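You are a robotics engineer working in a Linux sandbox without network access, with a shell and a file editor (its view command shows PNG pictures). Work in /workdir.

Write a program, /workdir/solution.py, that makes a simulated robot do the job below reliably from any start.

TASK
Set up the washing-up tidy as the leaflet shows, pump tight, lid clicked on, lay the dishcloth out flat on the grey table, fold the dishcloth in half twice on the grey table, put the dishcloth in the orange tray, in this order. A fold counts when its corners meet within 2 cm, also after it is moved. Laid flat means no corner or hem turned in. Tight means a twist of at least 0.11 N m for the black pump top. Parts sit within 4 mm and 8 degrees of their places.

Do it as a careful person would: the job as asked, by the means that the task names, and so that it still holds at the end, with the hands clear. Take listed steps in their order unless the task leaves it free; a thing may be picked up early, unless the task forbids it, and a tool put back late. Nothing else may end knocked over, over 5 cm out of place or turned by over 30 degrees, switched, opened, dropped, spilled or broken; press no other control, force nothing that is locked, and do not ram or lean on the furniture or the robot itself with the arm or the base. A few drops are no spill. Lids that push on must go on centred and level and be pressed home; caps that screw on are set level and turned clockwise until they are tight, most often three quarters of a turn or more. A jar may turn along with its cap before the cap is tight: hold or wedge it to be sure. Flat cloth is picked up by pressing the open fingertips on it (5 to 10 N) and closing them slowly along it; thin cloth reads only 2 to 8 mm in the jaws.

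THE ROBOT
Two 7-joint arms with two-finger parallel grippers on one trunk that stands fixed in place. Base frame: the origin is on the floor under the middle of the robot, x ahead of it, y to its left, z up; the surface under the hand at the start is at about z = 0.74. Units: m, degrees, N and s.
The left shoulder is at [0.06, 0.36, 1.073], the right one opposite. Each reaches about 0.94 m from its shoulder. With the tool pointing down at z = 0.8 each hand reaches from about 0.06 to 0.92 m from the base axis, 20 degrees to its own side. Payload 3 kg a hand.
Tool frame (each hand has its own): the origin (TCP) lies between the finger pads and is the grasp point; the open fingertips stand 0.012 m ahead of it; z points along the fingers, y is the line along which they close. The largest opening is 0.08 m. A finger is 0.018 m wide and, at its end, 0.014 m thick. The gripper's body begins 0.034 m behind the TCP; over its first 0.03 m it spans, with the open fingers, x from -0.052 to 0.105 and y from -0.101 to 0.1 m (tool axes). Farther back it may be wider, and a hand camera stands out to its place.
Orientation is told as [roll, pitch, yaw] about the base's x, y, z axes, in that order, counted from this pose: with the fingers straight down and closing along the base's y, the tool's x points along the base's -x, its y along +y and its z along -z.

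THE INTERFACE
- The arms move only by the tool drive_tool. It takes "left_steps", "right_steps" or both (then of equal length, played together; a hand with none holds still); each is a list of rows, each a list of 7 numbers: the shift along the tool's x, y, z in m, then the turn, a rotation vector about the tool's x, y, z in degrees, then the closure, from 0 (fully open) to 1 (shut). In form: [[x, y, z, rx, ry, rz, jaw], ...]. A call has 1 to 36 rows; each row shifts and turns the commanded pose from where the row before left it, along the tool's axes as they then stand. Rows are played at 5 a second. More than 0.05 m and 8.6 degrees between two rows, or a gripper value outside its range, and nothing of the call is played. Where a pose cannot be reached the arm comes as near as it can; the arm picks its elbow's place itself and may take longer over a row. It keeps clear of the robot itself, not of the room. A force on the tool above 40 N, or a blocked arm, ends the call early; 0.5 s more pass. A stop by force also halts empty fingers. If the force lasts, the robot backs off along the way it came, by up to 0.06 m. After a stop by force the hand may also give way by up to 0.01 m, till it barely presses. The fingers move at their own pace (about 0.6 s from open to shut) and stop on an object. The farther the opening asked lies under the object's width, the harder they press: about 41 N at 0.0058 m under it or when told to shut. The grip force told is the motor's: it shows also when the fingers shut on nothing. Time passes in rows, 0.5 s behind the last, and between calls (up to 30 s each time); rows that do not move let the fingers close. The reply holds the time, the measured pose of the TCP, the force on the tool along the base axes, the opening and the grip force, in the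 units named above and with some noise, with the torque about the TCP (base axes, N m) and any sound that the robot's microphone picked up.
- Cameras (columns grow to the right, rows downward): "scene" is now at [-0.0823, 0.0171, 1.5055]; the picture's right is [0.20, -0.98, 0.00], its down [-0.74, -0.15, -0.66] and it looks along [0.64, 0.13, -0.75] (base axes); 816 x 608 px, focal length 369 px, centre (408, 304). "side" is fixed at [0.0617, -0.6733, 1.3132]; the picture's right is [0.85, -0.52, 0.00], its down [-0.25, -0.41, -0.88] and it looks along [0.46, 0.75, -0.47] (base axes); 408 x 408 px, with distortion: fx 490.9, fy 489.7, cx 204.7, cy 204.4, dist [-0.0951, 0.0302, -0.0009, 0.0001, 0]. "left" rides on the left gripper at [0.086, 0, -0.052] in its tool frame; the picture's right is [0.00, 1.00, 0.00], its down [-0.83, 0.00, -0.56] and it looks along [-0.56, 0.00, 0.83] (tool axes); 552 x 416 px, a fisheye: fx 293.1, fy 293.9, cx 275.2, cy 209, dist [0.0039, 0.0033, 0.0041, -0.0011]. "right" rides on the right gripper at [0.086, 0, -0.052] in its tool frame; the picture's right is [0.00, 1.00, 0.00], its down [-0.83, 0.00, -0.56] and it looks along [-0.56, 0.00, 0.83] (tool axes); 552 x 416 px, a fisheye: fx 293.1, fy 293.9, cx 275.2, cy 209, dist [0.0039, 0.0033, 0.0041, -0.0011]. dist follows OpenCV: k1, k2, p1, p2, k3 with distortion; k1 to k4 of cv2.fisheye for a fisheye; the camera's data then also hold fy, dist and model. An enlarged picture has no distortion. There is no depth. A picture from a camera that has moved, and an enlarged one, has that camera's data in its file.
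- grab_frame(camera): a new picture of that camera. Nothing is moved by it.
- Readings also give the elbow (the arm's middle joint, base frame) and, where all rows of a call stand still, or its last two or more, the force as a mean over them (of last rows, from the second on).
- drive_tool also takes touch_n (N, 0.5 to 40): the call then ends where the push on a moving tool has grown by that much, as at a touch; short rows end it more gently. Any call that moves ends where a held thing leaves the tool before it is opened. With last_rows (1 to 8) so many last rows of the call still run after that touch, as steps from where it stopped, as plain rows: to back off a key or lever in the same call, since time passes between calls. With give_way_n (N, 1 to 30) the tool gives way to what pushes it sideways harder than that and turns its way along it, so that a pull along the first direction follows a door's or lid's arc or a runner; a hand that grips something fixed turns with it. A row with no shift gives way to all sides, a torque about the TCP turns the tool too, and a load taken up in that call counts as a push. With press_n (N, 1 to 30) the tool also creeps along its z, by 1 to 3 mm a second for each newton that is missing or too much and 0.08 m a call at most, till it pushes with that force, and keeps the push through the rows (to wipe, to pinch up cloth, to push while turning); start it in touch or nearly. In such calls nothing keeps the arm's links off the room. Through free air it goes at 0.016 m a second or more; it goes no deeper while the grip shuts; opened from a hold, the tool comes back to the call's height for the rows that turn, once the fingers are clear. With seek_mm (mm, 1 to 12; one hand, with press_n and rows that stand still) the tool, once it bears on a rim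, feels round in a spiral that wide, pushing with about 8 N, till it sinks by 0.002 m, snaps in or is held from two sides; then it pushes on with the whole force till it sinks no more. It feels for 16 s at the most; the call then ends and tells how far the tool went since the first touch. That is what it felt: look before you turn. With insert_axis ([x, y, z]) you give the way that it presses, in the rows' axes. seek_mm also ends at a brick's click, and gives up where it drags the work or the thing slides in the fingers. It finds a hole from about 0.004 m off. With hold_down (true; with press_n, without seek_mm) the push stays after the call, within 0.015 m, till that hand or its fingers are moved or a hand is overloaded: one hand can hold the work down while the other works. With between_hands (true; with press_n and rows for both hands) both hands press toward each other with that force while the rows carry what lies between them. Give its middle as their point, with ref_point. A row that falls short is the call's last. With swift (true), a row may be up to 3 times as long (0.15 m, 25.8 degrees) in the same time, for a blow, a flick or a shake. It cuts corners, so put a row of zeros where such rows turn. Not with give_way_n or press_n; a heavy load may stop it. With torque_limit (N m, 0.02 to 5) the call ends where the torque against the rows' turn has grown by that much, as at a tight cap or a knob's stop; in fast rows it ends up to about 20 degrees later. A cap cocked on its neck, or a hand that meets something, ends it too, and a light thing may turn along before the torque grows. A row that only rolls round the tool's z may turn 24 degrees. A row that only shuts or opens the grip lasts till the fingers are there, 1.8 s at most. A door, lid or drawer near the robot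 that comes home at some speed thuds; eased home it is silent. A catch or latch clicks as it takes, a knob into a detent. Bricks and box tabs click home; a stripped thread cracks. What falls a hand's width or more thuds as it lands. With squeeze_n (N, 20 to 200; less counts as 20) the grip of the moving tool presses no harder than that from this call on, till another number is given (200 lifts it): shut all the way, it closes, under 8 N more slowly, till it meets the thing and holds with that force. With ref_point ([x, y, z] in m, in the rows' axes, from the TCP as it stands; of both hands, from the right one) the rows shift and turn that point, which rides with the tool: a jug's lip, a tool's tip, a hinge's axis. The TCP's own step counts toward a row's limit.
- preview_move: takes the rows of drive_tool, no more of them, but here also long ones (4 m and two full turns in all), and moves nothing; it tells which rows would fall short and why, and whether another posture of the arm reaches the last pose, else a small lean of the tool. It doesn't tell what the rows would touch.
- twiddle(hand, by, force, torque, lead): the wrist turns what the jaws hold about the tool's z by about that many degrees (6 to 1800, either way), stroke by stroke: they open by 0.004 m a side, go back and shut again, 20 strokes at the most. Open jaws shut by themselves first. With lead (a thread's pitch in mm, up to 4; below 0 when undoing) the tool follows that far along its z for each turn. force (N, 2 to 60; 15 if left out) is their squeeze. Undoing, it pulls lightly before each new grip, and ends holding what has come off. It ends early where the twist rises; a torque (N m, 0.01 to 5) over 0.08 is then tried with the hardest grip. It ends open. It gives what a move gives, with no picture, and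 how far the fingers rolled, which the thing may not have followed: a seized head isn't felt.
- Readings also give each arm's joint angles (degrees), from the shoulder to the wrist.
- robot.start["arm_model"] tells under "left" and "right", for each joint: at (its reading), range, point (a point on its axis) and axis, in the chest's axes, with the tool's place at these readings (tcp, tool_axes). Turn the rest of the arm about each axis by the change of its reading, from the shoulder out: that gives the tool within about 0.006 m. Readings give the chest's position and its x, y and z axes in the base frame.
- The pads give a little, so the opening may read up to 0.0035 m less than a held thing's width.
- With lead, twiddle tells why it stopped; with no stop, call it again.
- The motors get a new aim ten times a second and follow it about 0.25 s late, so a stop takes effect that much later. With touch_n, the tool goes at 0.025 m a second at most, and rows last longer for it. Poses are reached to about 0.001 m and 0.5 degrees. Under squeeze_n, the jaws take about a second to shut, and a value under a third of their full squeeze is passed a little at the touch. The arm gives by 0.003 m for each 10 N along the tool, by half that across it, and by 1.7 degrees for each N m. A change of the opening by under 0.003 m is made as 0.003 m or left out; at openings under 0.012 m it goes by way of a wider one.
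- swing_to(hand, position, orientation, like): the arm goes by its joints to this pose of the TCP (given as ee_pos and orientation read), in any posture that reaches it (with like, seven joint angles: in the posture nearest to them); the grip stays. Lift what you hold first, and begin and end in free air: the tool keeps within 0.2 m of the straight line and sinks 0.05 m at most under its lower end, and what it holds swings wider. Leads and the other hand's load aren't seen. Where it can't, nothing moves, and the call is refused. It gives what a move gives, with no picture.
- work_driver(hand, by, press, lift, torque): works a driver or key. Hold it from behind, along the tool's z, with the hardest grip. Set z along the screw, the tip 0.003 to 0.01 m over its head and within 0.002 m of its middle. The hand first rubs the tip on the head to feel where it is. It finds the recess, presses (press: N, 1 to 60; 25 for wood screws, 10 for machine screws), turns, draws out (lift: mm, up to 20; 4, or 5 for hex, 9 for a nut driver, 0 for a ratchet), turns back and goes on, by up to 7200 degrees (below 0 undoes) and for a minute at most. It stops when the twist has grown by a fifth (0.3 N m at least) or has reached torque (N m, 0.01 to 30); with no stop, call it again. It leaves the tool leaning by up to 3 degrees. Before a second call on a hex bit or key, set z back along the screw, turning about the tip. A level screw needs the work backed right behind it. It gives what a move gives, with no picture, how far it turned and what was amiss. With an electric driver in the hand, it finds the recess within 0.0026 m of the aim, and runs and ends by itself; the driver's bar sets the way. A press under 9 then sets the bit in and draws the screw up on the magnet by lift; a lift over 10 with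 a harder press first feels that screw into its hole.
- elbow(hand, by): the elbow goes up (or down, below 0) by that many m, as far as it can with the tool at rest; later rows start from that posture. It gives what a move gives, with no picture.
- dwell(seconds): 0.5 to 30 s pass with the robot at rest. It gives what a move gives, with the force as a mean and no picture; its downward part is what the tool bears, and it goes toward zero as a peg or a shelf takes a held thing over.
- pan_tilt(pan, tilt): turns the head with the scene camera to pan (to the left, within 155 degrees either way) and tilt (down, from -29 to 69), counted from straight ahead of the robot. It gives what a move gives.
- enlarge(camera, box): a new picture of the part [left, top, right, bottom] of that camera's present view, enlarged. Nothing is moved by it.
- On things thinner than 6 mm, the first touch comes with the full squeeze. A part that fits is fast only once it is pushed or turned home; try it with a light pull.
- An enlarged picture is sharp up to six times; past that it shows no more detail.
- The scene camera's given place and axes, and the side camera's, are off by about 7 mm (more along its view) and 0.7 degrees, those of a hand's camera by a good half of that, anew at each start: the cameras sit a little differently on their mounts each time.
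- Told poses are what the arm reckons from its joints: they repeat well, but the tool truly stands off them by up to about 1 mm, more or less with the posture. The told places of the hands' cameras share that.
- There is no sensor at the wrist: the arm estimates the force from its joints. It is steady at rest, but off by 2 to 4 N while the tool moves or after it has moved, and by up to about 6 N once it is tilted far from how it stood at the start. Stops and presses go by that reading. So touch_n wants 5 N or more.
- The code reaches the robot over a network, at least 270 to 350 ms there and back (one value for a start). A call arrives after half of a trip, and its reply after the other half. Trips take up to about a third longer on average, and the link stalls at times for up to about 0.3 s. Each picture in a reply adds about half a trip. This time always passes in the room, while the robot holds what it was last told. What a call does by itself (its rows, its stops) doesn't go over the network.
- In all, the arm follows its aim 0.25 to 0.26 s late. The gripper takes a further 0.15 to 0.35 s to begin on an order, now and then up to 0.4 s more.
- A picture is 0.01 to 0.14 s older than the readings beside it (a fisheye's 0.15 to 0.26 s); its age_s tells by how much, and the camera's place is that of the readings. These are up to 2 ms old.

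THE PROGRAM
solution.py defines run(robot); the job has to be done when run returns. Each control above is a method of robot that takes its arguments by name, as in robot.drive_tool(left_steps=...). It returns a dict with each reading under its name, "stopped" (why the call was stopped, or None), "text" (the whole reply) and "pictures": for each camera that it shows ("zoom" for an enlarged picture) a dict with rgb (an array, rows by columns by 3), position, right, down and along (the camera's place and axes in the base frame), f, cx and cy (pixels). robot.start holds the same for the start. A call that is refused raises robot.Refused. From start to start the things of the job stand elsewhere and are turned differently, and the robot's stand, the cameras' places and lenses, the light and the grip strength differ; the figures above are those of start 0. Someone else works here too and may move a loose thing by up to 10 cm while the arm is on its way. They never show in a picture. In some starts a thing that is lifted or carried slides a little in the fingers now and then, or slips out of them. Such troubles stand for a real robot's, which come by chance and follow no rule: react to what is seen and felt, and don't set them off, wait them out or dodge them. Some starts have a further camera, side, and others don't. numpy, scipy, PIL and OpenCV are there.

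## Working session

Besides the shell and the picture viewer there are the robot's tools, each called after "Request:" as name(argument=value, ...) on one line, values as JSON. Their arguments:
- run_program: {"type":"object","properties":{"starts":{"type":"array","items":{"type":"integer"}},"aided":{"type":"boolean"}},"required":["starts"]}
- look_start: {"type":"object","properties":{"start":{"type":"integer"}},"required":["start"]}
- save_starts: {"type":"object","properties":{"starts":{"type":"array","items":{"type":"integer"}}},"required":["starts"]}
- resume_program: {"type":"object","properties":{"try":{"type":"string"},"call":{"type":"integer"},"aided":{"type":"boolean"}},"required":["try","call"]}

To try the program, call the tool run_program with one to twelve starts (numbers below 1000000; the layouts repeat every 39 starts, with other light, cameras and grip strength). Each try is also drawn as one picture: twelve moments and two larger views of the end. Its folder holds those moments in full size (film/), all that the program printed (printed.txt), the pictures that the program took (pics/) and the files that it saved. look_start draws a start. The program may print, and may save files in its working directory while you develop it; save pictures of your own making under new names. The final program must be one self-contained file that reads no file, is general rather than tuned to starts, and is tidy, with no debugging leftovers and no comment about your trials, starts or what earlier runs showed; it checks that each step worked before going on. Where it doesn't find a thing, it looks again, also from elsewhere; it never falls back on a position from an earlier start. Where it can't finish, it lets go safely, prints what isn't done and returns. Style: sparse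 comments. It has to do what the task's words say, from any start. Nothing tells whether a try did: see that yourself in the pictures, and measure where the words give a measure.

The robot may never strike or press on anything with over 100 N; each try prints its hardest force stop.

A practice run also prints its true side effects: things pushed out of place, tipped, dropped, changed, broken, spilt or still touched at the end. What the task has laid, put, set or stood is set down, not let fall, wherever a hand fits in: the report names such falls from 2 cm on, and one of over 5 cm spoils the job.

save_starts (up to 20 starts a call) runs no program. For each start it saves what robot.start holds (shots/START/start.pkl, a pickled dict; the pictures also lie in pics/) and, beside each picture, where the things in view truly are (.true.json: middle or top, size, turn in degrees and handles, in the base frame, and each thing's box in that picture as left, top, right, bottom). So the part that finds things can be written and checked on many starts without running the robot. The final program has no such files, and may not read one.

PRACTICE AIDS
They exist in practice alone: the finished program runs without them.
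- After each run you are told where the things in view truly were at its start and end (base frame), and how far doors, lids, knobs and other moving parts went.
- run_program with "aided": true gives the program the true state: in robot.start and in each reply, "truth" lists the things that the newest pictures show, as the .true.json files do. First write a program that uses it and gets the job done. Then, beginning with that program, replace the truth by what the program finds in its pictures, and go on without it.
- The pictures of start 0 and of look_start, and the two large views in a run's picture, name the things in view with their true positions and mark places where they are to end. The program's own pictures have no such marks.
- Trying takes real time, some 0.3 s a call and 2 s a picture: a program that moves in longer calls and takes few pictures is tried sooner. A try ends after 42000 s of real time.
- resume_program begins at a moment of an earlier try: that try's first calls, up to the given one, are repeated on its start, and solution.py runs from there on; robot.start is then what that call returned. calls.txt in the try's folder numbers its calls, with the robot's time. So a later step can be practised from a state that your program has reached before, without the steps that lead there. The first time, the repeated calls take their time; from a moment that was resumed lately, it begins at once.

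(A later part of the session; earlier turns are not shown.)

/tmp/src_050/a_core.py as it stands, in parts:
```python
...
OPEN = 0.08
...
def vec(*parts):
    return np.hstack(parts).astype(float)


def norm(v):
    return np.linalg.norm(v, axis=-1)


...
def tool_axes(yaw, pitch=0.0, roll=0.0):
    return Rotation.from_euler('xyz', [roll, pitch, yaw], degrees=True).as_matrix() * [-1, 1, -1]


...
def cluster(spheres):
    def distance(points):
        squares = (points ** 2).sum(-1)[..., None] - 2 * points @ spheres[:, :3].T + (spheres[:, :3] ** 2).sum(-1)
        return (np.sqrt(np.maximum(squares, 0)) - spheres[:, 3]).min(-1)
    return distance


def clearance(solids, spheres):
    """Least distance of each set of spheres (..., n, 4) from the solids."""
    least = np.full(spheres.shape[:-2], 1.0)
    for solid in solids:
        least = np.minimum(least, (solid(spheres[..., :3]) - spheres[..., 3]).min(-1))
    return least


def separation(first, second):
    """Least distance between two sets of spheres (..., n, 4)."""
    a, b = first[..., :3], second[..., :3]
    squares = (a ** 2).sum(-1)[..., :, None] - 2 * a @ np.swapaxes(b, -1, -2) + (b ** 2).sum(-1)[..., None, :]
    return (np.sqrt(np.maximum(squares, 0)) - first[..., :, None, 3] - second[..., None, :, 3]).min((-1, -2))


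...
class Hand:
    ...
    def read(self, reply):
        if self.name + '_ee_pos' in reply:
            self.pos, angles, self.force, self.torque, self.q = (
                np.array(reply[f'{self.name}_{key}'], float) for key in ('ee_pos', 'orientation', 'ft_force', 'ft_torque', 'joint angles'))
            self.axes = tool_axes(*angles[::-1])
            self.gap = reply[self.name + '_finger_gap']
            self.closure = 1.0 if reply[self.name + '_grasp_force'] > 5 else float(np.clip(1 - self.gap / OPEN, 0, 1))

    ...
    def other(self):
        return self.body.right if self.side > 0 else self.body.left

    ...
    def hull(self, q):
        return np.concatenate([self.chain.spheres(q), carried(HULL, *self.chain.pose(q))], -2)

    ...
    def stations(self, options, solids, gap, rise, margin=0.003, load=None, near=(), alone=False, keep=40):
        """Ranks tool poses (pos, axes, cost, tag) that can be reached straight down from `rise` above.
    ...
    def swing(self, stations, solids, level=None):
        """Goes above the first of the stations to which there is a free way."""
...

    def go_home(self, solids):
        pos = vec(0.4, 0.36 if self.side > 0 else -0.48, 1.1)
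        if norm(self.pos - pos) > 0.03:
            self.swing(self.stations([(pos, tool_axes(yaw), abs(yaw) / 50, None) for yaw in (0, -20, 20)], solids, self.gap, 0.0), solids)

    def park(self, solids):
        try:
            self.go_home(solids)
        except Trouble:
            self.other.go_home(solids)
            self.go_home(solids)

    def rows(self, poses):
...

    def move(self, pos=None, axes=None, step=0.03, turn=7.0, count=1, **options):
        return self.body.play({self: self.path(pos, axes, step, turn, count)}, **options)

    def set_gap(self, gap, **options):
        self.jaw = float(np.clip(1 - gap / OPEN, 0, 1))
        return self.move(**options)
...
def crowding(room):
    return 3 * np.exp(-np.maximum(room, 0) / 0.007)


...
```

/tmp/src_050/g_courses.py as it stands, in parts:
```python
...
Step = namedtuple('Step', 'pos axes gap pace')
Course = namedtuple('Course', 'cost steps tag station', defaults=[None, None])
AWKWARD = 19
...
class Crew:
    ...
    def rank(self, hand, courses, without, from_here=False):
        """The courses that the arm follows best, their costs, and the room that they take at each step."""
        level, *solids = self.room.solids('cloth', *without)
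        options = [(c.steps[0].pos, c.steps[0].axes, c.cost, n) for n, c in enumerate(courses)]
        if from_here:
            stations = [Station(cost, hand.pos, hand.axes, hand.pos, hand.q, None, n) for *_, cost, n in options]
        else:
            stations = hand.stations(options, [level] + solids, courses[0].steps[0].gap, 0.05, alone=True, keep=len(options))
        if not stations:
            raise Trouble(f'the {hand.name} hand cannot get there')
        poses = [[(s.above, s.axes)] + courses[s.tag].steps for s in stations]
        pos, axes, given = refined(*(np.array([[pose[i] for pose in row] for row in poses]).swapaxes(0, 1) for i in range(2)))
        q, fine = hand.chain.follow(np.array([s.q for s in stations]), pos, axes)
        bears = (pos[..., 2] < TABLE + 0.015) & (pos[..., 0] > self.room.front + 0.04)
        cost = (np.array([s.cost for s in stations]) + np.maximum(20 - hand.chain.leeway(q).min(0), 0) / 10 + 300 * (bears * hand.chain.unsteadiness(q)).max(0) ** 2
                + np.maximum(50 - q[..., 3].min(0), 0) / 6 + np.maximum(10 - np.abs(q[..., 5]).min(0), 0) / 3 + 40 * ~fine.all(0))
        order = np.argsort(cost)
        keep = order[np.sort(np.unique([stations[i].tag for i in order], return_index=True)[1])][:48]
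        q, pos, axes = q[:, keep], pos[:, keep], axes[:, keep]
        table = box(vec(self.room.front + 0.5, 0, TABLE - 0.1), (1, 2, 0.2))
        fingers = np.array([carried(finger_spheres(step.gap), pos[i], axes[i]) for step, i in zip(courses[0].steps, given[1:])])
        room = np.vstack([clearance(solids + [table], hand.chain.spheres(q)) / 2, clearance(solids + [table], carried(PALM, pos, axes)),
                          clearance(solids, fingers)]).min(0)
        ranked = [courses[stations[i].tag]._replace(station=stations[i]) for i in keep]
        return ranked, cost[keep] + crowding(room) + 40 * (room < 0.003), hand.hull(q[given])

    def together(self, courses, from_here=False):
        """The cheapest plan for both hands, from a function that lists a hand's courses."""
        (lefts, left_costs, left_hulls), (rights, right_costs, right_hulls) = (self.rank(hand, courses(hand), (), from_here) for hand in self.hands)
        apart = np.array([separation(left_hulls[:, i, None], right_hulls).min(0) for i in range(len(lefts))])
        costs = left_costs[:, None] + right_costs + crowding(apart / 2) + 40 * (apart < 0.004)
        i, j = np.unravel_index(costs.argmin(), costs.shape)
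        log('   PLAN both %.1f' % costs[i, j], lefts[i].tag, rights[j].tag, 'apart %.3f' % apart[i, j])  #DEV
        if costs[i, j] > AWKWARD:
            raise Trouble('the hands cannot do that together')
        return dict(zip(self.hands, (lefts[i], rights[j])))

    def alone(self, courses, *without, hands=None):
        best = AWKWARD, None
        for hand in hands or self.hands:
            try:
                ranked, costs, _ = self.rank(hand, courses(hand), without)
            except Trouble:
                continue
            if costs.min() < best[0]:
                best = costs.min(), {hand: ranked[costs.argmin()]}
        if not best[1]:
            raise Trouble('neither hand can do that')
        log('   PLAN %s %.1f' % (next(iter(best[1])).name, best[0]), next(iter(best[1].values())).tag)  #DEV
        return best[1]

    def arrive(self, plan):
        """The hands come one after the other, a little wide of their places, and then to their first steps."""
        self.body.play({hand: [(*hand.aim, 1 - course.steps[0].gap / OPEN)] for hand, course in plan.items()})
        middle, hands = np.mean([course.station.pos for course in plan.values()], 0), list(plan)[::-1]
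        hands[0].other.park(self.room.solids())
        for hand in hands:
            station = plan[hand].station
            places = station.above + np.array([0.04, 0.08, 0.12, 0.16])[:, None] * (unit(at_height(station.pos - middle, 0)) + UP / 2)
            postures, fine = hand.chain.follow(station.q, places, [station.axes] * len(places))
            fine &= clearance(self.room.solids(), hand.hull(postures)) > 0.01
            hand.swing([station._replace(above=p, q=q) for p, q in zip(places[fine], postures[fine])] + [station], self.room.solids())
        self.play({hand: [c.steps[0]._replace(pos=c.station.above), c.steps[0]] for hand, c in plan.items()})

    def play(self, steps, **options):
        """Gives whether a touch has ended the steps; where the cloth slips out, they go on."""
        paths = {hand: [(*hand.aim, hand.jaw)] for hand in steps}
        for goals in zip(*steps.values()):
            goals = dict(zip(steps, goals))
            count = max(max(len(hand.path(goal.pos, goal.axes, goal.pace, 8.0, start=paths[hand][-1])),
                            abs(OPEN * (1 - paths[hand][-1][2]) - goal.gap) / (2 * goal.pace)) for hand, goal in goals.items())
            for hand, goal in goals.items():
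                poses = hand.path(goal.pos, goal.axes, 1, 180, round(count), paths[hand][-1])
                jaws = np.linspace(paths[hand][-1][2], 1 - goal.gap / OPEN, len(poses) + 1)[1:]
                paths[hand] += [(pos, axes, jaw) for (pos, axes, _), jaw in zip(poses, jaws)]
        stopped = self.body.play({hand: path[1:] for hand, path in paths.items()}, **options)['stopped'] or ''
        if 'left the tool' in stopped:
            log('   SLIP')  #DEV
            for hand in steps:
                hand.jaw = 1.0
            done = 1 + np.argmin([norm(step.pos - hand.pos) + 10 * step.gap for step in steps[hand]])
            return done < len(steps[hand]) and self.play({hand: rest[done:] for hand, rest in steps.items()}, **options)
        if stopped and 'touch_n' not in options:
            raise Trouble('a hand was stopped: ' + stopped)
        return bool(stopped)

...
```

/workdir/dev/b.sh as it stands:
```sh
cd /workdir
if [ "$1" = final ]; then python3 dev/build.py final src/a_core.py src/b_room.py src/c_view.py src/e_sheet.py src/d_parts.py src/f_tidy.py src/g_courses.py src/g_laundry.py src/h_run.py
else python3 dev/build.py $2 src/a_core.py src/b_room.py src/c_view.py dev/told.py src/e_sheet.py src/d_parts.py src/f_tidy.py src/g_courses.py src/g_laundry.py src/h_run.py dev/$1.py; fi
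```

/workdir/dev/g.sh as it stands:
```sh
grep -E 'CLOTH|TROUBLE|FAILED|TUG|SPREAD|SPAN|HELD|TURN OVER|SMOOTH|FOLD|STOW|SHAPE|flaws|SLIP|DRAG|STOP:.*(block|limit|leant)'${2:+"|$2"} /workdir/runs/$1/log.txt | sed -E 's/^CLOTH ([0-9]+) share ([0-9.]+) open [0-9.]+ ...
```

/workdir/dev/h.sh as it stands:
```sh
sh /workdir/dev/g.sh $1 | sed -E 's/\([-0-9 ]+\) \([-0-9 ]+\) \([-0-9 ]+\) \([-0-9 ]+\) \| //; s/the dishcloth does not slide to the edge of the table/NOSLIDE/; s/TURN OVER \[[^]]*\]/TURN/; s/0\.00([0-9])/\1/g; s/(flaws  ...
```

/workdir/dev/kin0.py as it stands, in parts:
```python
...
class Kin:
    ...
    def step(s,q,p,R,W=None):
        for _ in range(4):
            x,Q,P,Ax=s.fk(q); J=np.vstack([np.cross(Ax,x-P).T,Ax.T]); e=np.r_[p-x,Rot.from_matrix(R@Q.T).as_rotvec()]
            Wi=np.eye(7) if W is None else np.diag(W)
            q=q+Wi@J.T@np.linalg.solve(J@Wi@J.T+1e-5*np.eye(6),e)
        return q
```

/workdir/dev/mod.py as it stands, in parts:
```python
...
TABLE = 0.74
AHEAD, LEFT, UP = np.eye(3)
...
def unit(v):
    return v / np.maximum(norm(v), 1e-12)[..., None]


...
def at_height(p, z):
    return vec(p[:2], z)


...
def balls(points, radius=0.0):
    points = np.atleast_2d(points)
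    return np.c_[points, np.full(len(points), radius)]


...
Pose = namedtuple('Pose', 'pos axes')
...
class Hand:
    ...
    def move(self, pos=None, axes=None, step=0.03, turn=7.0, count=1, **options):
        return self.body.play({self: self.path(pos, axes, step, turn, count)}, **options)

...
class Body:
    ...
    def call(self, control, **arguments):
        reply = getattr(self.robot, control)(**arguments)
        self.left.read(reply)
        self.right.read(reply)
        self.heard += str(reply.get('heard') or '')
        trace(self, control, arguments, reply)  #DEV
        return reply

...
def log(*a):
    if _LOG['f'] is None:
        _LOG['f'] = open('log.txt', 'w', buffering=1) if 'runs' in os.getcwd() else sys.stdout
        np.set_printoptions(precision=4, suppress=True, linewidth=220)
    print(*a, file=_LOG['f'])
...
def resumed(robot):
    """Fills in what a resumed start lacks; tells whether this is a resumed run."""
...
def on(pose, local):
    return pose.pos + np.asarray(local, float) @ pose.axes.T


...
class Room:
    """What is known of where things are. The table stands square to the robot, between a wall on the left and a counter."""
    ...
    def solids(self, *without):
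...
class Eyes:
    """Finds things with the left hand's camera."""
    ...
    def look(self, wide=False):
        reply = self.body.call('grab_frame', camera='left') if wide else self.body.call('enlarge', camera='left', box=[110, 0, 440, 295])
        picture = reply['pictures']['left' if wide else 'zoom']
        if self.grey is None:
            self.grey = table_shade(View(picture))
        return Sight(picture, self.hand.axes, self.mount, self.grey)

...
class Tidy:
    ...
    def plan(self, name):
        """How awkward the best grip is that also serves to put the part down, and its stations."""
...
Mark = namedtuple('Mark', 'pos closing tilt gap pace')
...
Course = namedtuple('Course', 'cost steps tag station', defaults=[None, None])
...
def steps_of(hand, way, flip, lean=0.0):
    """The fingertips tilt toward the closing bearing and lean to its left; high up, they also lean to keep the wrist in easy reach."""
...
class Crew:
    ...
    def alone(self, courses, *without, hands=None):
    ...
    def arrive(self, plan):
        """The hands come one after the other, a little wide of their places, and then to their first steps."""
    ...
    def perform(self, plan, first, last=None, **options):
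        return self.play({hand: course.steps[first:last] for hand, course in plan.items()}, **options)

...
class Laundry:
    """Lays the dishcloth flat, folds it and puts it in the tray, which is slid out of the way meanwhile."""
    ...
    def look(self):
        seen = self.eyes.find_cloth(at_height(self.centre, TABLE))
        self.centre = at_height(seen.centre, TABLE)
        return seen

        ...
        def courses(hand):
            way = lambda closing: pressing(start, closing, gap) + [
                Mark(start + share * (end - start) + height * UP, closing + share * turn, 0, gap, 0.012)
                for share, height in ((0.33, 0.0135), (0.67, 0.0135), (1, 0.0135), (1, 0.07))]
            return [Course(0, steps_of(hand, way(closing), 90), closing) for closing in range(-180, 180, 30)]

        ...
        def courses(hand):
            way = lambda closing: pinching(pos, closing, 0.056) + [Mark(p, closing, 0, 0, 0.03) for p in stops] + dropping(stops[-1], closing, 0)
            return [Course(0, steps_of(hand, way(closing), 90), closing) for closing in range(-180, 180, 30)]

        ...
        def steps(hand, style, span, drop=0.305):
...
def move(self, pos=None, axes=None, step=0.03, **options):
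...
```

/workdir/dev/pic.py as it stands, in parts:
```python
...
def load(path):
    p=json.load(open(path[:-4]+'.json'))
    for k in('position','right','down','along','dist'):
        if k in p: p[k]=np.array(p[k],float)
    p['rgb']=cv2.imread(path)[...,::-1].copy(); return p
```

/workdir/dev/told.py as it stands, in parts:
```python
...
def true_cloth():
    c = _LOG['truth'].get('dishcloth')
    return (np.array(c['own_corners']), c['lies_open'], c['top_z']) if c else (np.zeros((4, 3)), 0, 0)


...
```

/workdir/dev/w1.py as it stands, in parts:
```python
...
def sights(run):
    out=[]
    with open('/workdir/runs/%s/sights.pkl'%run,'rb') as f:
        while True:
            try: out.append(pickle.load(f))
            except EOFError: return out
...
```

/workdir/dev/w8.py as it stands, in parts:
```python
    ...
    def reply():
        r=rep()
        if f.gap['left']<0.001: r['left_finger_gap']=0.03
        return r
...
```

```bash
cd /workdir && cp -r src /tmp/src_052 && python3 - <<'E'
import re
def sub(path, a, b):
    s=open(path).read(); assert s.count(a)==1,(path,a,s.count(a)); open(path,'w').write(s.replace(a,b))
sub('src/a_core.py','''    def go_home(self, solids):
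        pos = vec(0.4, 0.36 if self.side > 0 else -0.48, 1.1)
        if norm(self.pos - pos) > 0.03:
            self.swing(self.stations([(pos, tool_axes(yaw), abs(yaw) / 50, None) for yaw in (0, -20, 20)], solids, self.gap, 0.0), solids)

    def park(self, solids):
        try:
            self.go_home(solids)
        except Trouble:
            self.other.go_home(solids)
            self.go_home(solids)
''','''    def go_home(self, solids, busy=()):
        """Goes to the side, and higher up if the other arm is to pass close by."""
        places = [vec(0.4, 0.36 if self.side > 0 else -0.48, z) for z in (1.1, 1.3)]
        hindrance = lambda q: 300 * max(0.04 - clearance(busy, self.hull(q)), 0)
        if norm(self.pos - places).min() > 0.03 or hindrance(self.q):
            options = [(pos, tool_axes(yaw), abs(yaw) / 50 + 3 * n, None) for n, pos in enumerate(places) for yaw in (0, -20, 20)]
            self.swing(sorted(self.stations(options, solids, self.gap, 0.0), key=lambda s: s.cost + hindrance(s.q)), solids)
            if busy and self.pos[2] > 1.2: log('   PARKED HIGH', self.name, 'room %.3f' % clearance(busy, self.hull(self.q)))  #DEV

    def park(self, solids, busy=()):
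        try:
            self.go_home(solids, busy)
        except Trouble:
            self.other.go_home(solids)
            self.go_home(solids, busy)
''')
sub('src/a_core.py','''**options)
            if reply['stopped']:
                break
''','''**options)
            reply['stopped'] = reply['stopped'] or next((key for key in reply if 'out of reach' in key), None)
            if reply['stopped']:
                break
''')
sub('src/g_courses.py',"""Course = namedtuple('Course', 'cost steps tag station', defaults=[None, None])""","""Course = namedtuple('Course', 'cost steps tag station hulls', defaults=[None] * 3)""")
sub('src/g_courses.py','''        """The courses that the arm follows best, their costs, and the room that they take at each step."""''','''        """The courses that the arm follows best, each with the room that it takes at its steps, and their costs."""''')
sub('src/g_courses.py','''        ranked = [courses[stations[i].tag]._replace(station=stations[i]) for i in keep]
        return ranked, cost[keep] + crowding(room) + 40 * (room < 0.003), hand.hull(q[given])
''','''        ranked = [courses[stations[i].tag]._replace(station=stations[i], hulls=hulls) for i, hulls in zip(keep, hand.hull(q[given]).swapaxes(0, 1))]
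        return ranked, cost[keep] + crowding(room) + 40 * (room < 0.003)
''')
sub('src/g_courses.py','''        (lefts, left_costs, left_hulls), (rights, right_costs, right_hulls) = (self.rank(hand, courses(hand), (), from_here) for hand in self.hands)
        apart = np.array([separation(left_hulls[:, i, None], right_hulls).min(0) for i in range(len(lefts))])
''','''        (lefts, left_costs), (rights, right_costs) = (self.rank(hand, courses(hand), (), from_here) for hand in self.hands)
        right_hulls = np.array([course.hulls for course in rights])
        apart = np.array([separation(course.hulls, right_hulls).min(1) for course in lefts])
''')
sub('src/g_courses.py',"ranked, costs, _ = self.rank(","ranked, costs = self.rank(")
sub('src/g_courses.py',"""        hands[0].other.park(self.room.solids())
""","""        hands[0].other.park(self.room.solids(), [cluster(plan[hands[0]].hulls.reshape(-1, 4))] if len(plan) == 1 else [])
""")
sub('src/g_courses.py','''        """Gives whether a touch has ended the steps; where the cloth slips out, they go on."""''','''        """Gives whether a touch has ended the steps; where the cloth slips out or a step is out of reach, they go on."""''')
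sub('src/g_courses.py','''        if 'left the tool' in stopped:
            log('   SLIP')  #DEV
            for hand in steps:
                hand.jaw = 1.0
            done = 1 + np.argmin([norm(step.pos - hand.pos) + 10 * step.gap for step in steps[hand]])
''','''        if 'left the tool' in stopped or 'out of reach' in stopped:
            log('   SLIP' if 'left the' in stopped else '   SHORT')  #DEV
            for hand in steps:
                hand.jaw = 1.0 if 'left the tool' in stopped else hand.jaw
            done = 1 + np.argmin([norm(step.pos - hand.pos) + 10 * abs(step.gap - OPEN * (1 - hand.jaw)) for step in steps[hand]])
''')
E
sh dev/b.sh r_mix mod; cd dev; cat s6.py; python3 s6.py 052; python3 s6.py 046
```

```text
"""s6.py RUN...: corners after fold 2, at the edge, and after stowing (relative to the lowest)."""
import re,glob,sys,numpy as np
np.set_printoptions(suppress=True,linewidth=200)
for f in sorted(glob.glob('/workdir/runs/[0-9][0-9][0-9]_start*/log.txt')):
    if f.split('/')[3][:3] not in sys.argv[1:]: continue
    L=open(f).read().split('\n'); idx=[i for i,l in enumerate(L) if l.startswith('STOW')]
    if not idx: continue
    cl=lambda ls:[np.array([list(map(float,g.split())) for g in re.findall(r'\(([-\d ]+)\)',l)]) for l in ls if l.startswith('CLOTH')]
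    before=cl(L[:idx[-1]])[-1]; after=cl(L[idx[-1]:]); held=[l for l in L[idx[-1]:] if 'HELD' in l]; plan=[l for l in L[idx[-1]:] if 'PLAN' in l]
    m=lambda C:np.linalg.norm(C[:,None]-C,axis=-1).max()
    o=np.argsort(before[:,2]); C=after[-1][o]
    print(f.split('/')[3].replace('start',''),'%2.0f'%m(before),' '.join('%2.0f'%m(c) for c in after),'| z',C[:,2].astype(int),'xy',(C-C[0])[1:,:2].astype(int).tolist(),held[-1].split('HELD')[1] if held else '',plan[-1].split('PLAN')[1][:18])
052_273  5  8  7 | z [ 5  8 10 10] xy [[-1, 0], [-1, 2], [-4, -3]]  [0.0043]  right 1.5 -44.479
052_275  9 11 12 | z [ 5  8 10 11] xy [[0, -3], [-1, 1], [-9, -5]]  [0.0043]  right 3.0 -51.886
052_277  8 12 | z [-5  3  4  7] xy [[-1, -2], [-1, 1], [0, -2]]  [0.0042]  right 1.5 -46.042
052_279 12 13 13 | z [ 5 12 15 15] xy [[-2, 1], [-5, 0], [-5, -6]]  [0.0042]  right 1.3 -29.393
052_280 10 12 14 | z [ 5  7 13 13] xy [[-1, 0], [1, -6], [2, -11]]  [0.0044]  right 1.2 -18.232
052_281 14 14 19 | z [ 5 13 16 18] xy [[-9, 2], [-15, -4], [-6, 8]]  [0.0044]  right 1.5 -39.850
052_283 13 13 16 | z [ 5  7  8 13] xy [[3, -2], [-9, -8], [3, 1]]  [0.004]  right 1.4 -37.406
052_285 17 21 20 | z [ 6  8 13 20] xy [[-1, -1], [-3, -7], [-3, -14]]  [0.0043]  right 1.5 -41.500
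052_286 14 23 17 | z [ 5  7  7 15] xy [[1, 1], [-9, -5], [-12, -7]]  [0.0044]  right 1.7 -59.563
052_288 10 13 13 | z [ 5  7  9 16] xy [[1, 0], [-3, -4], [-4, -6]]  [0.0043]  right 1.4 -37.531
052_290  8  8 10 | z [ 5  9 11 12] xy [[-1, -1], [-2, -1], [-3, -6]]  [0.0043]  right 1.4 -41.392
052_292  8 10 10 | z [ 5  8 10 11] xy [[-1, -2], [-4, -2], [-3, -8]]  [0.0042]  right 1.1 -15.568
046_234  5 10  8 | z [ 5  8 10 11] xy [[-2, -1], [-2, -1], [-3, -5]]  [0.0046]  right 1.4 -43.168
046_237 10 10  9  6 | z [ 5  7  9 11] xy [[1, -1], [0, 4], [1, 2]]  [0.004]  right 1.3 -27.420
046_239  6  8  8 | z [ 5  9 10 11] xy [[2, 3], [-1, -1], [0, -5]]  [0.0043]  right 1.4 -19.372
046_240 18 19 16 | z [ 5  7 11 14] xy [[5, -4], [8, 11], [-1, 2]]  [0.004]  right 1.3 -29.557
046_242 15 16 16 | z [ 9 10 12 18] xy [[-2, -1], [-2, -4], [-5, -12]]  [0.0042]  right 1.4 -39.952
046_245  8  9  9 | z [ 5 10 10 11] xy [[2, 1], [-4, 0], [-5, -4]]  [0.0042]  right 1.5 -41.228
046_249 10 13  9 | z [ 5  7  8 13] xy [[2, 1], [-3, -1], [-3, -3]]  [0.0052]  right 1.5 -36.739
046_251  6 10 10 | z [ 5  6 10 10] xy [[-1, 1], [1, -1], [-5, -7]]  [0.0055]  right 1.8 -43.041
046_252 11 12 12 17 | z [ 5 10 10 10] xy [[-3, -14], [5, 1], [1, -6]]  [0.0037]  right 1.3 -27.806
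```

```bash
cd /workdir/dev && cat s2.py; python3 s2.py 052; python3 s2.py 046; for s in 281 285 286; do echo == $s; sh h.sh 052_start$s | tail -32; done; ls ../runs/052_start285/pics | tail -12
```

```text
import re,glob,sys,numpy as np
np.set_printoptions(suppress=True,linewidth=200)
for f in sorted(glob.glob('/workdir/runs/[0-9][0-9][0-9]_start*/log.txt')):
    if f.split('/')[3][:3] not in sys.argv[1:]: continue
    prev=None; out=[]; held=False; kind=None
    for l in open(f):
        if l.startswith(('FOLD','STOW')): kind=l[:4]; held=False
        if l.startswith(('TROUBLE','TURN','SPREAD')): kind=None
        if 'PLAN both' in l: plan=re.findall(r'\), (\d+)\)',l)
        if 'HELD' in l: held=True
        if l.startswith('CLOTH'):
            C=np.array([list(map(float,g.split())) for g in re.findall(r'\(([-\d ]+)\)',l)])
            if kind=='FOLD' and held:
                o=np.argsort(prev[:,0]); near,far=o[:2],o[2:]
                if np.ptp(prev[:,1])>100:
                    near=near[np.argsort(-prev[near,1])]; far=far[np.argsort(-prev[far,1])]
                    out.append('F1 L%s R%s t%s'%((C[near[0]]-C[far[0]]).astype(int),(C[near[1]]-C[far[1]]).astype(int),','.join(plan)))
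                else: out.append('F2 %s t%s max %.0f'%((C[near].mean(0)-C[far].mean(0)).round().astype(int),','.join(plan),np.linalg.norm(C[:,None]-C,axis=-1).max()))
                kind=None
            prev=C
    if out: print(f.split('/')[3],re.sub(' +',' ',' | '.join(out)))
052_start273 F1 L[ 2 -2 2] R[ 1 -1 12] t25,25 | F2 [2 0 3] t25,25 max 5
052_start275 F1 L[-4 2 2] R[1 3 6] t25,25 | F2 [0 4 4] t25,25 max 9
052_start277 F1 L[ 1 -1 2] R[1 2 8] t25,25 | F2 [ 0 -1 4] t25,25 max 8
052_start279 F1 L[ 3 -1 1] R[2 0 8] t25,25 | F2 [3 5 6] t25,25 max 12
052_start280 F1 L[2 2 2] R[ 2 -1 4] t25,25 | F2 [-5 0 6] t25,25 max 10
052_start281 F1 L[-7 6 3] R[0 9 1] t25,25 | F2 [ 0 -2 4] t25,25 max 14
052_start283 F1 L[-11 3 0] R[-2 4 2] t25,25 | F2 [2 2 4] t25,25 max 13
052_start285 F1 L[ 2 -1 7] R[1 4 1] t12,12 | F2 [-6 2 10] t25,25 max 17
052_start286 F1 L[-1 1 2] R[0 0 2] t25,25 | F2 [-5 6 6] t25,25 max 14
052_start288 F1 L[ 0 -7 5] R[0 0 2] t25,25 | F2 [-1 2 6] t25,25 max 10
052_start290 F1 L[1 2 2] R[2 0 5] t25,25 | F2 [0 1 4] t25,25 max 8
052_start292 F1 L[0 3 4] R[4 2 3] t25,25 | F2 [0 4 4] t25,25 max 8
046_start234 F1 L[ 3 -1 3] R[4 0 5] t25,25 | F2 [0 0 3] t25,25 max 5
046_start237 F1 L[ 2 -3 3] R[-1 4 2] t25,25 | F2 [ 7 -4 4] t25,25 max 10
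046_start239 F1 L[ 0 -1 3] R[-1 -4 4] t25,25 | F2 [0 2 4] t25,25 max 6
046_start240 F1 L[-8 0 5] R[-5 2 0] t25,25 | F2 [12 -3 4] t25,25 max 18
046_start242 F1 L[-2 0 6] R[0 5 1] t25,25 | F2 [-6 0 6] t25,25 max 15
046_start245 F1 L[ 1 -1 2] R[ 0 -1 5] t25,25 | F2 [0 4 4] t25,25 max 8
046_start249 F1 L[ 5 -3 0] R[-3 -2 3] t25,25 | F2 [0 0 6] t25,25 max 10
046_start251 F1 L[-2 -2 4] R[ 2 -1 3] t25,25 | F2 [ 0 -2 2] t25,25 max 6
046_start252 F1 L[-5 3 0] R[-4 -1 6] t25,25 | F2 [-6 3 2] t25,25 max 11
== 281
(+3) C3 0.28 h45 110 19 234 161 TUG 0.09 0.24 
C4 0.29 h44 114 19 240 160 TUG 0.08 0.27 
C5 0.29 h43 114 22 240 159 SPREAD away [0.09, 0.30] nip 0 HELD [49, 46] SPAN 0.224 26 43 
C6 0.40 h45 149 22 253 133 TUG 0.31 0.32 
C7 0.45 h49 211 76 256 121 TUG 0.16 0.25 
C8 0.53 h36 222 99 268 140 SPREAD away [0.22, 0.12] nip 0 HELD [24, 44] SPAN 0.236 24 37 
C9 0.86 h19 276 197 261 333 TURN 0.33 
C10 0.96 h18 275 282 260 329 HELD [0.01, 19] 
C11 1.01 h9 273 332 273 331 SMOOTH 
C12 1.01 h8 273 332 273 331 flaws [-0.28 0.62 0.84 0.62 0.65 0.53 0.59] FOLD 
C13 1.02 h9 272 332 273 333 HELD [19, 2] SMOOTH 
C14 0.52 h12 273 9 270 10 SHAPE [277 167 275 169.] errors [ 3 -1 5 -1.] FOLD 
C15 0.52 h12 274 10 270 10 HELD [27, 26] SMOOTH 
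C16 0.26 h20 10 8 13 14 SHAPE [175 138 170 132.] errors [ 7 -1 3 -8.] STOW 
C17 0.26 h20 12 9 14 14 HELD [44] 
C18 0.26 h24 19 12 8 15 SHAPE [138 171 135 171.] errors [ 4 -2 -4 0.] 
== 285
(+1) C1 0.21 h79 91 31 178 96 !! something is in the way !! something is in the way 
(+1) C3 0.21 h79 91 31 178 96 TUG 0.14 0.36 
C4 0.22 h68 86 47 185 97 TUG 0.18 0.30 
C5 0.24 h54 101 96 190 91 SPREAD away [0.17, 0.29] nip 0 HELD [22, 43] !! the two grips are too close along the cloth 
C6 0.29 h52 121 111 222 102 TUG 0.13 0.21 SPREAD toward [0.21, 0.13] nip 1 HELD [46, 34] SPAN 0.325 25 21 
C7 0.53 h38 267 254 224 262 SPREAD toward [0.29, 0.09] nip 0 HELD [73, 45] !! the grip has missed 
C8 0.52 h36 263 243 240 267 SPREAD toward [0.24, 0.17] nip 1 HELD [0.0, 37] !! the grip has missed 
C9 0.53 h34 263 257 245 269 SPREAD toward [0.30, 0.18] nip 2 HELD [27, 46] SPAN 0.240 27 32 
C10 0.40 h32 156 174 238 261 TUG 0.29 0.18 
C11 0.40 h32 158 175 238 262 TUG 0.28 0.19 
C12 0.41 h32 160 180 241 266 TUG 0.27 0.20 SPREAD away [0.27, 0.20] nip 0 HELD [46, 46] SPAN 0.216 18 25 
C13 0.69 h31 258 272 258 108 SPREAD away [0.14, 0.34] nip 0 HELD [33, 78] !! the grip has missed 
C14 0.66 h29 253 265 249 105 SPREAD toward [0.36, 0.24] nip 1 HELD [19, 27] SPAN 0.230 19 25 
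C15 0.85 h19 270 258 238 254 TURN 0.33 
C16 0.84 h19 267 258 237 252 HELD [19, 19] 
C17 1.01 h17 268 324 255 313 SMOOTH 
C18 1.01 h15 271 329 270 329 flaws [-0.28 0.78 0.67 0.77 0.92 0.75 0.73] FOLD 
C19 1.01 h14 272 329 269 331 HELD [19, 19] SMOOTH 
C20 0.51 h13 274 7 269 4 SHAPE [277 169 275 167.] errors [ 4 -0 6 0.] FOLD 
C21 0.52 h12 273 10 270 5 HELD [27, 27] SMOOTH 
C22 0.26 h18 17 7 7 4 SHAPE [173 139 170 137.] errors [ 5 0 1 -2.] STOW 
C23 0.26 h18 21 7 11 4 HELD [43] 
C24 0.26 h21 20 10 8 2 SHAPE [137 170 137 168.] errors [-1 -2 -2 -4.] 
== 286
(+1) C1 0.22 h73 67 72 210 137 #119 t269.3 drive[11] L[0.7137,0.4621,0.8503] STOP:row 4 (left hand): the force on the tool passed its limit !! the pump jams 
(+2) C4 0.22 h57 66 62 193 135 TUG 0.26 0.32 
C5 0.29 h56 105 61 199 190 TUG 0.27 0.09 
C6 0.34 h53 110 103 205 237 SPREAD away [0.27, 0.08] nip 0 HELD [39, 3] SPAN 0.325 32 28 
C7 0.55 h29 268 311 215 297 TURN 0.33 
(+1) C9 0.54 h29 267 297 217 296 HELD [28, 83] 
C10 0.87 h48 276 331 215 301 TURN 0.33 
(+2) C13 0.72 h35 273 327 180 216 HELD [18, 18] 
(+1) C15 0.91 h29 274 336 275 273 TURN 0.275 
(+2) C18 0.69 h22 185 330 174 332 HELD [3, 85] 
C19 0.67 h20 157 331 170 327 TURN 0.275 
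C20 0.67 h20 158 334 175 326 HELD [18, 18] 
C21 1.02 h10 276 329 274 336 SMOOTH 
C22 1.02 h10 275 330 274 335 flaws [-0.39 0.75 0.73 0.57 0.65 0.74 0.66] 
C23 1.02 h7 275 334 270 335 SMOOTH 
C24 1.02 h7 275 334 270 335 flaws [-0.41 1.02 0.64 0.59 0.5 0.66 0.79] FOLD 
C25 1.01 h9 277 332 271 334 HELD [21, 21] SMOOTH 
C26 0.52 h8 274 2 273 2 SHAPE [277 170 277 168.] errors [2 2 3 1.] FOLD 
C27 0.52 h8 276 8 272 2 HELD [28, 28] SMOOTH 
C28 0.27 h15 6 8 14 2 SHAPE [171 139 177 138.] errors [ 2 1 7 -2.] STOW 
C29 0.27 h17 8 11 23 8 HELD [44] 
C30 0.26 h20 12 9 17 2 SHAPE [139 167 137 176.] errors [-1 -1 -1 -3.] 
612_zoom.json
612_zoom.png
622_zoom.json
622_zoom.png
624_zoom.json
624_zoom.png
638_zoom.json
638_zoom.png
646_scene.json
646_scene.png
651_zoom.json
651_zoom.png
```

```bash
cd /workdir && python3 - <<'E'
import cv2,glob,numpy as np
rows=[]
for s in (285,286,281):
    fs=sorted(glob.glob(f'runs/052_start{s}/pics/*_zoom.png'))[-5:]
    ims=[]
    for f in fs:
        im=cv2.imread(f); h,w=im.shape[:2]
        im=im[h//2-200:h//2+200,w//2-200:w//2+200]; cv2.putText(im,f.split('/')[-1][:3],(5,20),0,.7,(0,255,255),2); ims.append(im)
    rows.append(np.hstack(ims))
print(h,w)
cv2.imwrite('/tmp/v.png',np.vstack(rows))
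E
grep "^CLOTH" runs/052_start285/log.txt | tail -5 | cut -c1-200;  grep "^CLOTH" runs/052_start286/log.txt | tail -5| cut -c1-200
```

```text
552 552
CLOTH 20 share 0.51 open 0.50 top 13 (757 -161  2) (753  113  1) (755  112  8) (758 -157  3) | 274 7 269 4 max 274 
CLOTH 21 share 0.52 open 0.51 top 12 (699   49  2) (426   59 -4) (425   62  6) (695   51  3) | 273 10 270 5 max 274 
CLOTH 22 share 0.26 open 0.26 top 18 (696   49  2) (687   52 16) (691   53 10) (693   52  3) | 17 7 7 4 max 17 
CLOTH 23 share 0.26 open 0.27 top 18 (417   27 -3) (419   17 15) (416   20  9) (416   23 -2) | 21 7 11 4 max 21 
CLOTH 24 share 0.26 open 0.26 top 21 (581 -125  6) (578 -139 20) (578 -132 13) (580 -126  8) | 20 10 8 2 max 20 
CLOTH 26 share 0.52 open 0.51 top 8 (658 -147  3) (655  127  3) (656  126  1) (658 -147  1) | 274 2 273 2 max 274 
CLOTH 27 share 0.52 open 0.51 top 8 (601   65  3) (325   75  0) (328   76 -7) (600   66  1) | 276 8 272 2 max 276 
CLOTH 28 share 0.27 open 0.26 top 15 (600   64  3) (596   69  4) (593   71 11) (599   64  1) | 6 8 14 2 max 14 
CLOTH 29 share 0.27 open 0.27 top 17 (319   71 -2) (318   64  1) (318   60 11) (322   70 -9) | 8 11 23 8 max 23 
CLOTH 30 share 0.26 open 0.27 top 20 (548  -33  7) (538  -39  7) (535  -41 15) (547  -34  5) | 12 9 17 2 max 17 
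```

View /tmp/v.png

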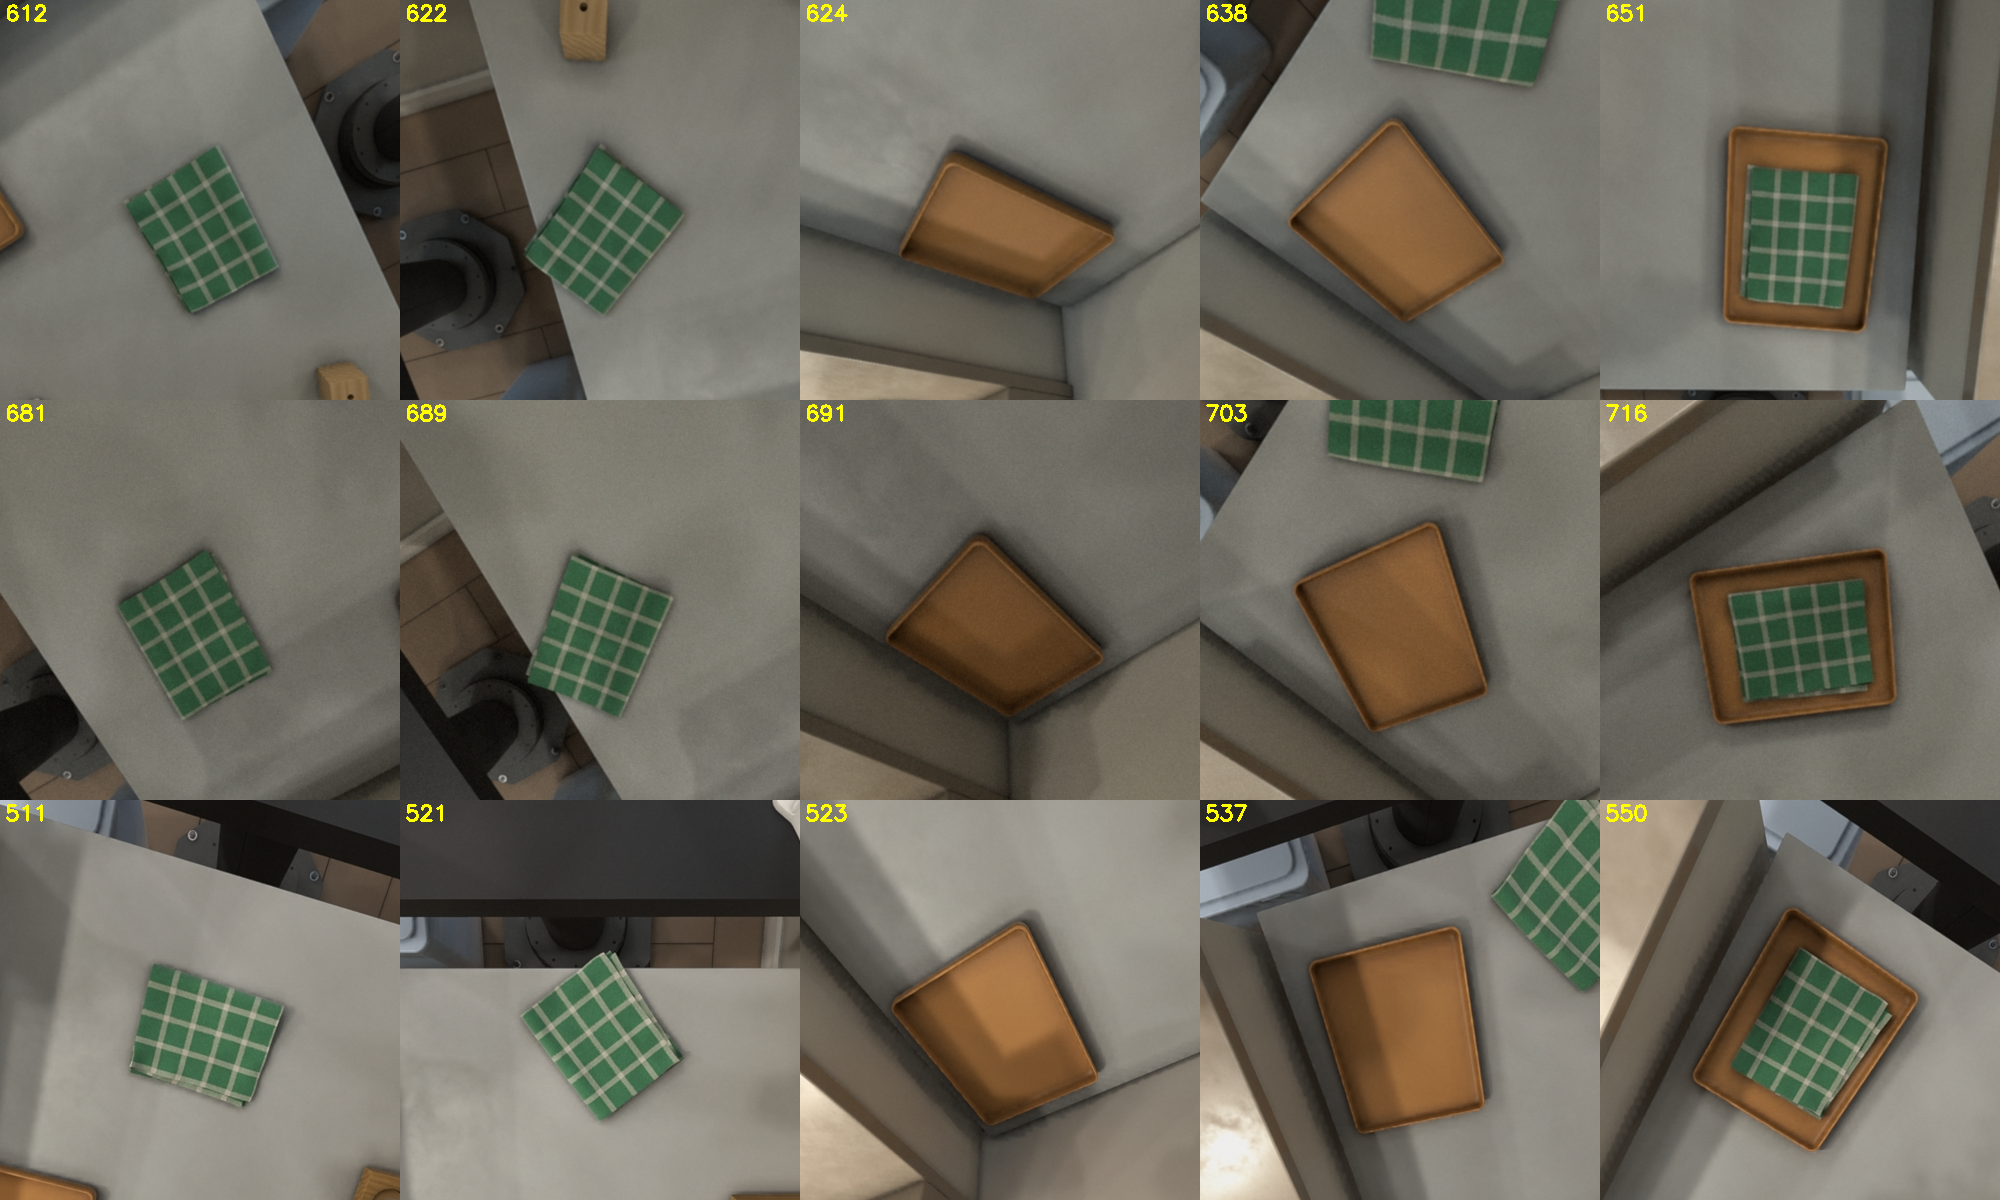

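```bash
cd /workdir && cat > dev/r_pat.py <<'E'
def restore(robot, src, n):
    resumed(robot)
    K = []
    with open('/workdir/runs/%s/sights.pkl' % src, 'rb') as f:
        with suppress(EOFError):
            while True: K.append(pickle.load(f))
    K = [k for k in K if k['n'] <= n]
    body, room = Body(robot), Room()
    eyes = Eyes(body, room); k = K[-1]
    eyes.mount, eyes.grey, room.things, (room.front, room.wall), room.fitted = k['mount'], k['grey'], {a: Pose(*b) for a, b in k['things'].items()}, k['edges'], k['fitted']
    return body, room, eyes
def state(body, text):
    body.call('grab_frame', camera='scene'); C = true_cloth()[0]
    print(text, np.round(1000 * (C - at_height(C[C[:, 2].argmin()], TABLE))).astype(int).tolist(), 'max %.0f' % (1000 * norm(C[:, None] - C).max()))
    return C
def run(robot):
    src, n = open('/workdir/dev/res.txt').read().split()[:2]
    body, room, eyes = restore(robot, src, int(n))
    C = state(body, 'start')
    room.cloth = balls(room.things['tray'].pos, 0.02)
    w = Laundry(body, room, eyes); w.home = room.things['tray']
    quad = w.look().quad(); quad = np.roll(quad, -norm(quad - C.mean(0)).argmin(), 0); quad[:, 2] = TABLE + 0.003
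    inward = unit(unit(quad[1] - quad[0]) + unit(quad[3] - quad[0]))
    ways = {'pat 12': [(0.012, 0.05, 0.04), (0.012, 0.022, 0.01), (0.012, 0.0165, 0.002), (0.012, 0.05, 0.02)],
            'stroke': [(0.08, 0.05, 0.04), (0.075, 0.024, 0.015), (0.06, 0.022, 0.015), (0.012, 0.022, 0.01), (0.012, 0.0175, 0.002), (0.012, 0.05, 0.02)],
            'press 12': [(0.012, 0.05, 0.04), (0.012, 0.022, 0.01), (0.012, 0.012, 0.002), (0.012, 0.012, 0.002), (0.012, 0.05, 0.02)],
            'press 28': [(0.028, 0.05, 0.04), (0.028, 0.022, 0.01), (0.028, 0.012, 0.002), (0.028, 0.012, 0.002), (0.028, 0.05, 0.02)],
            'low stroke': [(0.07, 0.05, 0.04), (0.065, 0.02, 0.015), (0.05, 0.017, 0.01), (0.005, 0.017, 0.005), (0.005, 0.05, 0.02)]}
    for name, marks in ways.items():
        way = lambda closing: [Mark(quad[0] + i * inward + h * UP, closing, 0, 0, p) for i, h, p in marks]
        plan = w.crew.alone(lambda hand: [Course(0, steps_of(hand, way(c), 90), c) for c in range(-180, 180, 30)], 'tray')
        hand = next(iter(plan))
        if name == 'pat 12': w.crew.arrive(plan); first = plan[hand].tag
        plan = {hand: Course(0, steps_of(hand, way(first), 90))}
        w.crew.perform(plan, 0, -1); print('  force', hand.force, 'z %.4f' % (hand.pos[2] - TABLE)); w.crew.perform(plan, -1)
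        hand.move(count=10)
        state(body, name)
E
tail -4 runs/052_start285/calls.txt; tail -4 runs/052_start286/calls.txt;  tail -4 runs/052_start281/calls.txt; echo "052_start285 651" > dev/res.txt; sh dev/b.sh r_pat; grep -n "def resumed" -A8 dev/told.py dev/*.py | head -14
```

```text
593 1432.8 s swing_to
594 1437.0 s swing_to
595 1437.2 s enlarge
596 1441.2 s swing_to
657 1476.6 s swing_to
658 1480.0 s swing_to
659 1480.4 s enlarge
660 1484.0 s swing_to
493 1137.6 s swing_to
494 1140.7 s swing_to
495 1141.1 s enlarge
496 1144.5 s swing_to
dev/devhead.py:26:def resumed(robot):
dev/devhead.py-27-    """Fills in what a resumed start lacks; tells whether this is a resumed run."""
dev/devhead.py-28-    if 'arm_model' in robot.start and robot.start.get('t', 0) == 0: return False
dev/devhead.py-29-    s = pickle.load(open('/workdir/shots/0/start.pkl', 'rb'))
dev/devhead.py-30-    log('resumed with', [k for k in robot.start if not k.startswith(('left', 'right'))])
dev/devhead.py-31-    robot.start.setdefault('arm_model', s['arm_model'])
dev/devhead.py-32-    return True
--
dev/mod.py:493:def resumed(robot):
dev/mod.py-494-    """Fills in what a resumed start lacks; tells whether this is a resumed run."""
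dev/mod.py-495-    if 'arm_model' in robot.start and robot.start.get('t', 0) == 0: return False
dev/mod.py-496-    s = pickle.load(open('/workdir/shots/0/start.pkl', 'rb'))
dev/mod.py-497-    log('resumed with', [k for k in robot.start if not k.startswith(('left', 'right'))])
dev/mod.py-498-    robot.start.setdefault('arm_model', s['arm_model'])
```

```bash
cd /workdir && grep "^  #" runs/052_start285/log.txt | tail -2 | cut -c1-100; echo "052_start285 9999" > dev/res.txt
```

```text
  #595 t-1.0 enlar {'camera': 'left', 'box': [110, 0, 440, 295]}   {'1.20 times; it has an f, cx and
  #596 t1441.2 swing  L[0.4,0.3598,1.1003] o[0.0,-0.1,0.0] F[0.3,2.1,1.0] T[-0.23,0.01,0.13] g0.0217
```

Request:
resume_program(try="052_start285", call=595, aided=true)

```text
start 285: the program ran to its end; ended at 1487 s after 26 calls; force stops 0; side effects: none; picture: runs/053_start285/film.png
truly, at the start (base frame, m): tidy base middle [0.853, 0.324, 0.751], turned -102.0 degrees; brown soap bottle middle [0.731, 0.196, 0.789], turned -6.0 degrees; brush dish middle [0.604, 0.437, 0.754], turned -142.0 degrees; steel tin middle [0.695, 0.278, 0.777], turned 84.0 degrees; round pot brush middle [0.512, 0.339, 0.772], turned 118.0 degrees; black pump top middle [0.479, 0.454, 0.754], turned 133.0 degrees; wooden tin lid middle [0.7, 0.418, 0.748], turned 18.0 degrees; dishcloth middle [0.739, 0.025, 0.761], its own corners [[0.711, 0.038, 0.741], [0.708, -0.05, 0.765], [0.737, -0.059, 0.76], [0.767, 0.116, 0.745]], 20% lying open; grey table top [0.798, 0.09, 0.74], turned -90.0 degrees; tray top [0.66, -0.208, 0.744], turned -94.0 degrees; pump block middle [0.561, 0.242, 0.768], turned -108.0 degrees; orange tray middle [0.66, -0.208, 0.751], turned -94.0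 degrees
truly, at the end (base frame, m): tidy base middle [0.852, 0.323, 0.751], turned -102.0 degrees; brown soap bottle middle [0.866, 0.391, 0.795], turned -177.0 degrees; brush dish middle [0.852, 0.323, 0.76], turned 48.0 degrees; steel tin middle [0.839, 0.255, 0.783], turned 44.0 degrees; round pot brush middle [0.852, 0.323, 0.782], turned 29.0 degrees; black pump top middle [0.858, 0.392, 0.827], turned -101.0 degrees; wooden tin lid middle [0.839, 0.255, 0.823], turned -61.0 degrees; dishcloth middle [0.623, -0.173, 0.748], its own corners [[0.561, -0.103, 0.746], [0.548, -0.107, 0.762], [0.55, -0.102, 0.757], [0.559, -0.102, 0.753]], 26% lying open; grey table top [0.798, 0.09, 0.74], turned -90.0 degrees; tray top [0.654, -0.201, 0.744], turned -95.0 degrees; orange tray middle [0.654, -0.201, 0.751], turned -95.0 degrees; pump block middle [0.561, 0.242, 0.768], turned -108.0 degrees
start [[0, 0, 6], [-3, -13, 20], [-3, -7, 13], [-1, -1, 8]] max 19
  force [-0.8  0.8  2.3] z 0.0201
pat 12 [[0, 0, 6], [-3, -13, 19], [-3, -7, 13], [-1, -1, 8]] max 19
  force [1.1 0.4 1.1] z 0.0214
stroke [[0, 0, 6], [-3, -13, 19], [-3, -7, 13], [-1, -1, 8]] max 19
  force [-2.7  2.5  6. ] z 0.0195
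press 12 [[0, 0, 6], [-3, -13, 19], [-3, -6, 13], [-2, -1, 8]] max 19
  force [-0.9  2.7  7.4] z 0.0198
press 28 [[0, 0, 6], [-2, -13, 19], [-3, -7, 13], [-1, -1, 8]] max 18
  force [-1.6  0.9  0.4] z 0.0208
low stroke [[0, 0, 6], [-13, -4, 22], [-11, 1, 17], [-2, 1, 13]] max 21
```

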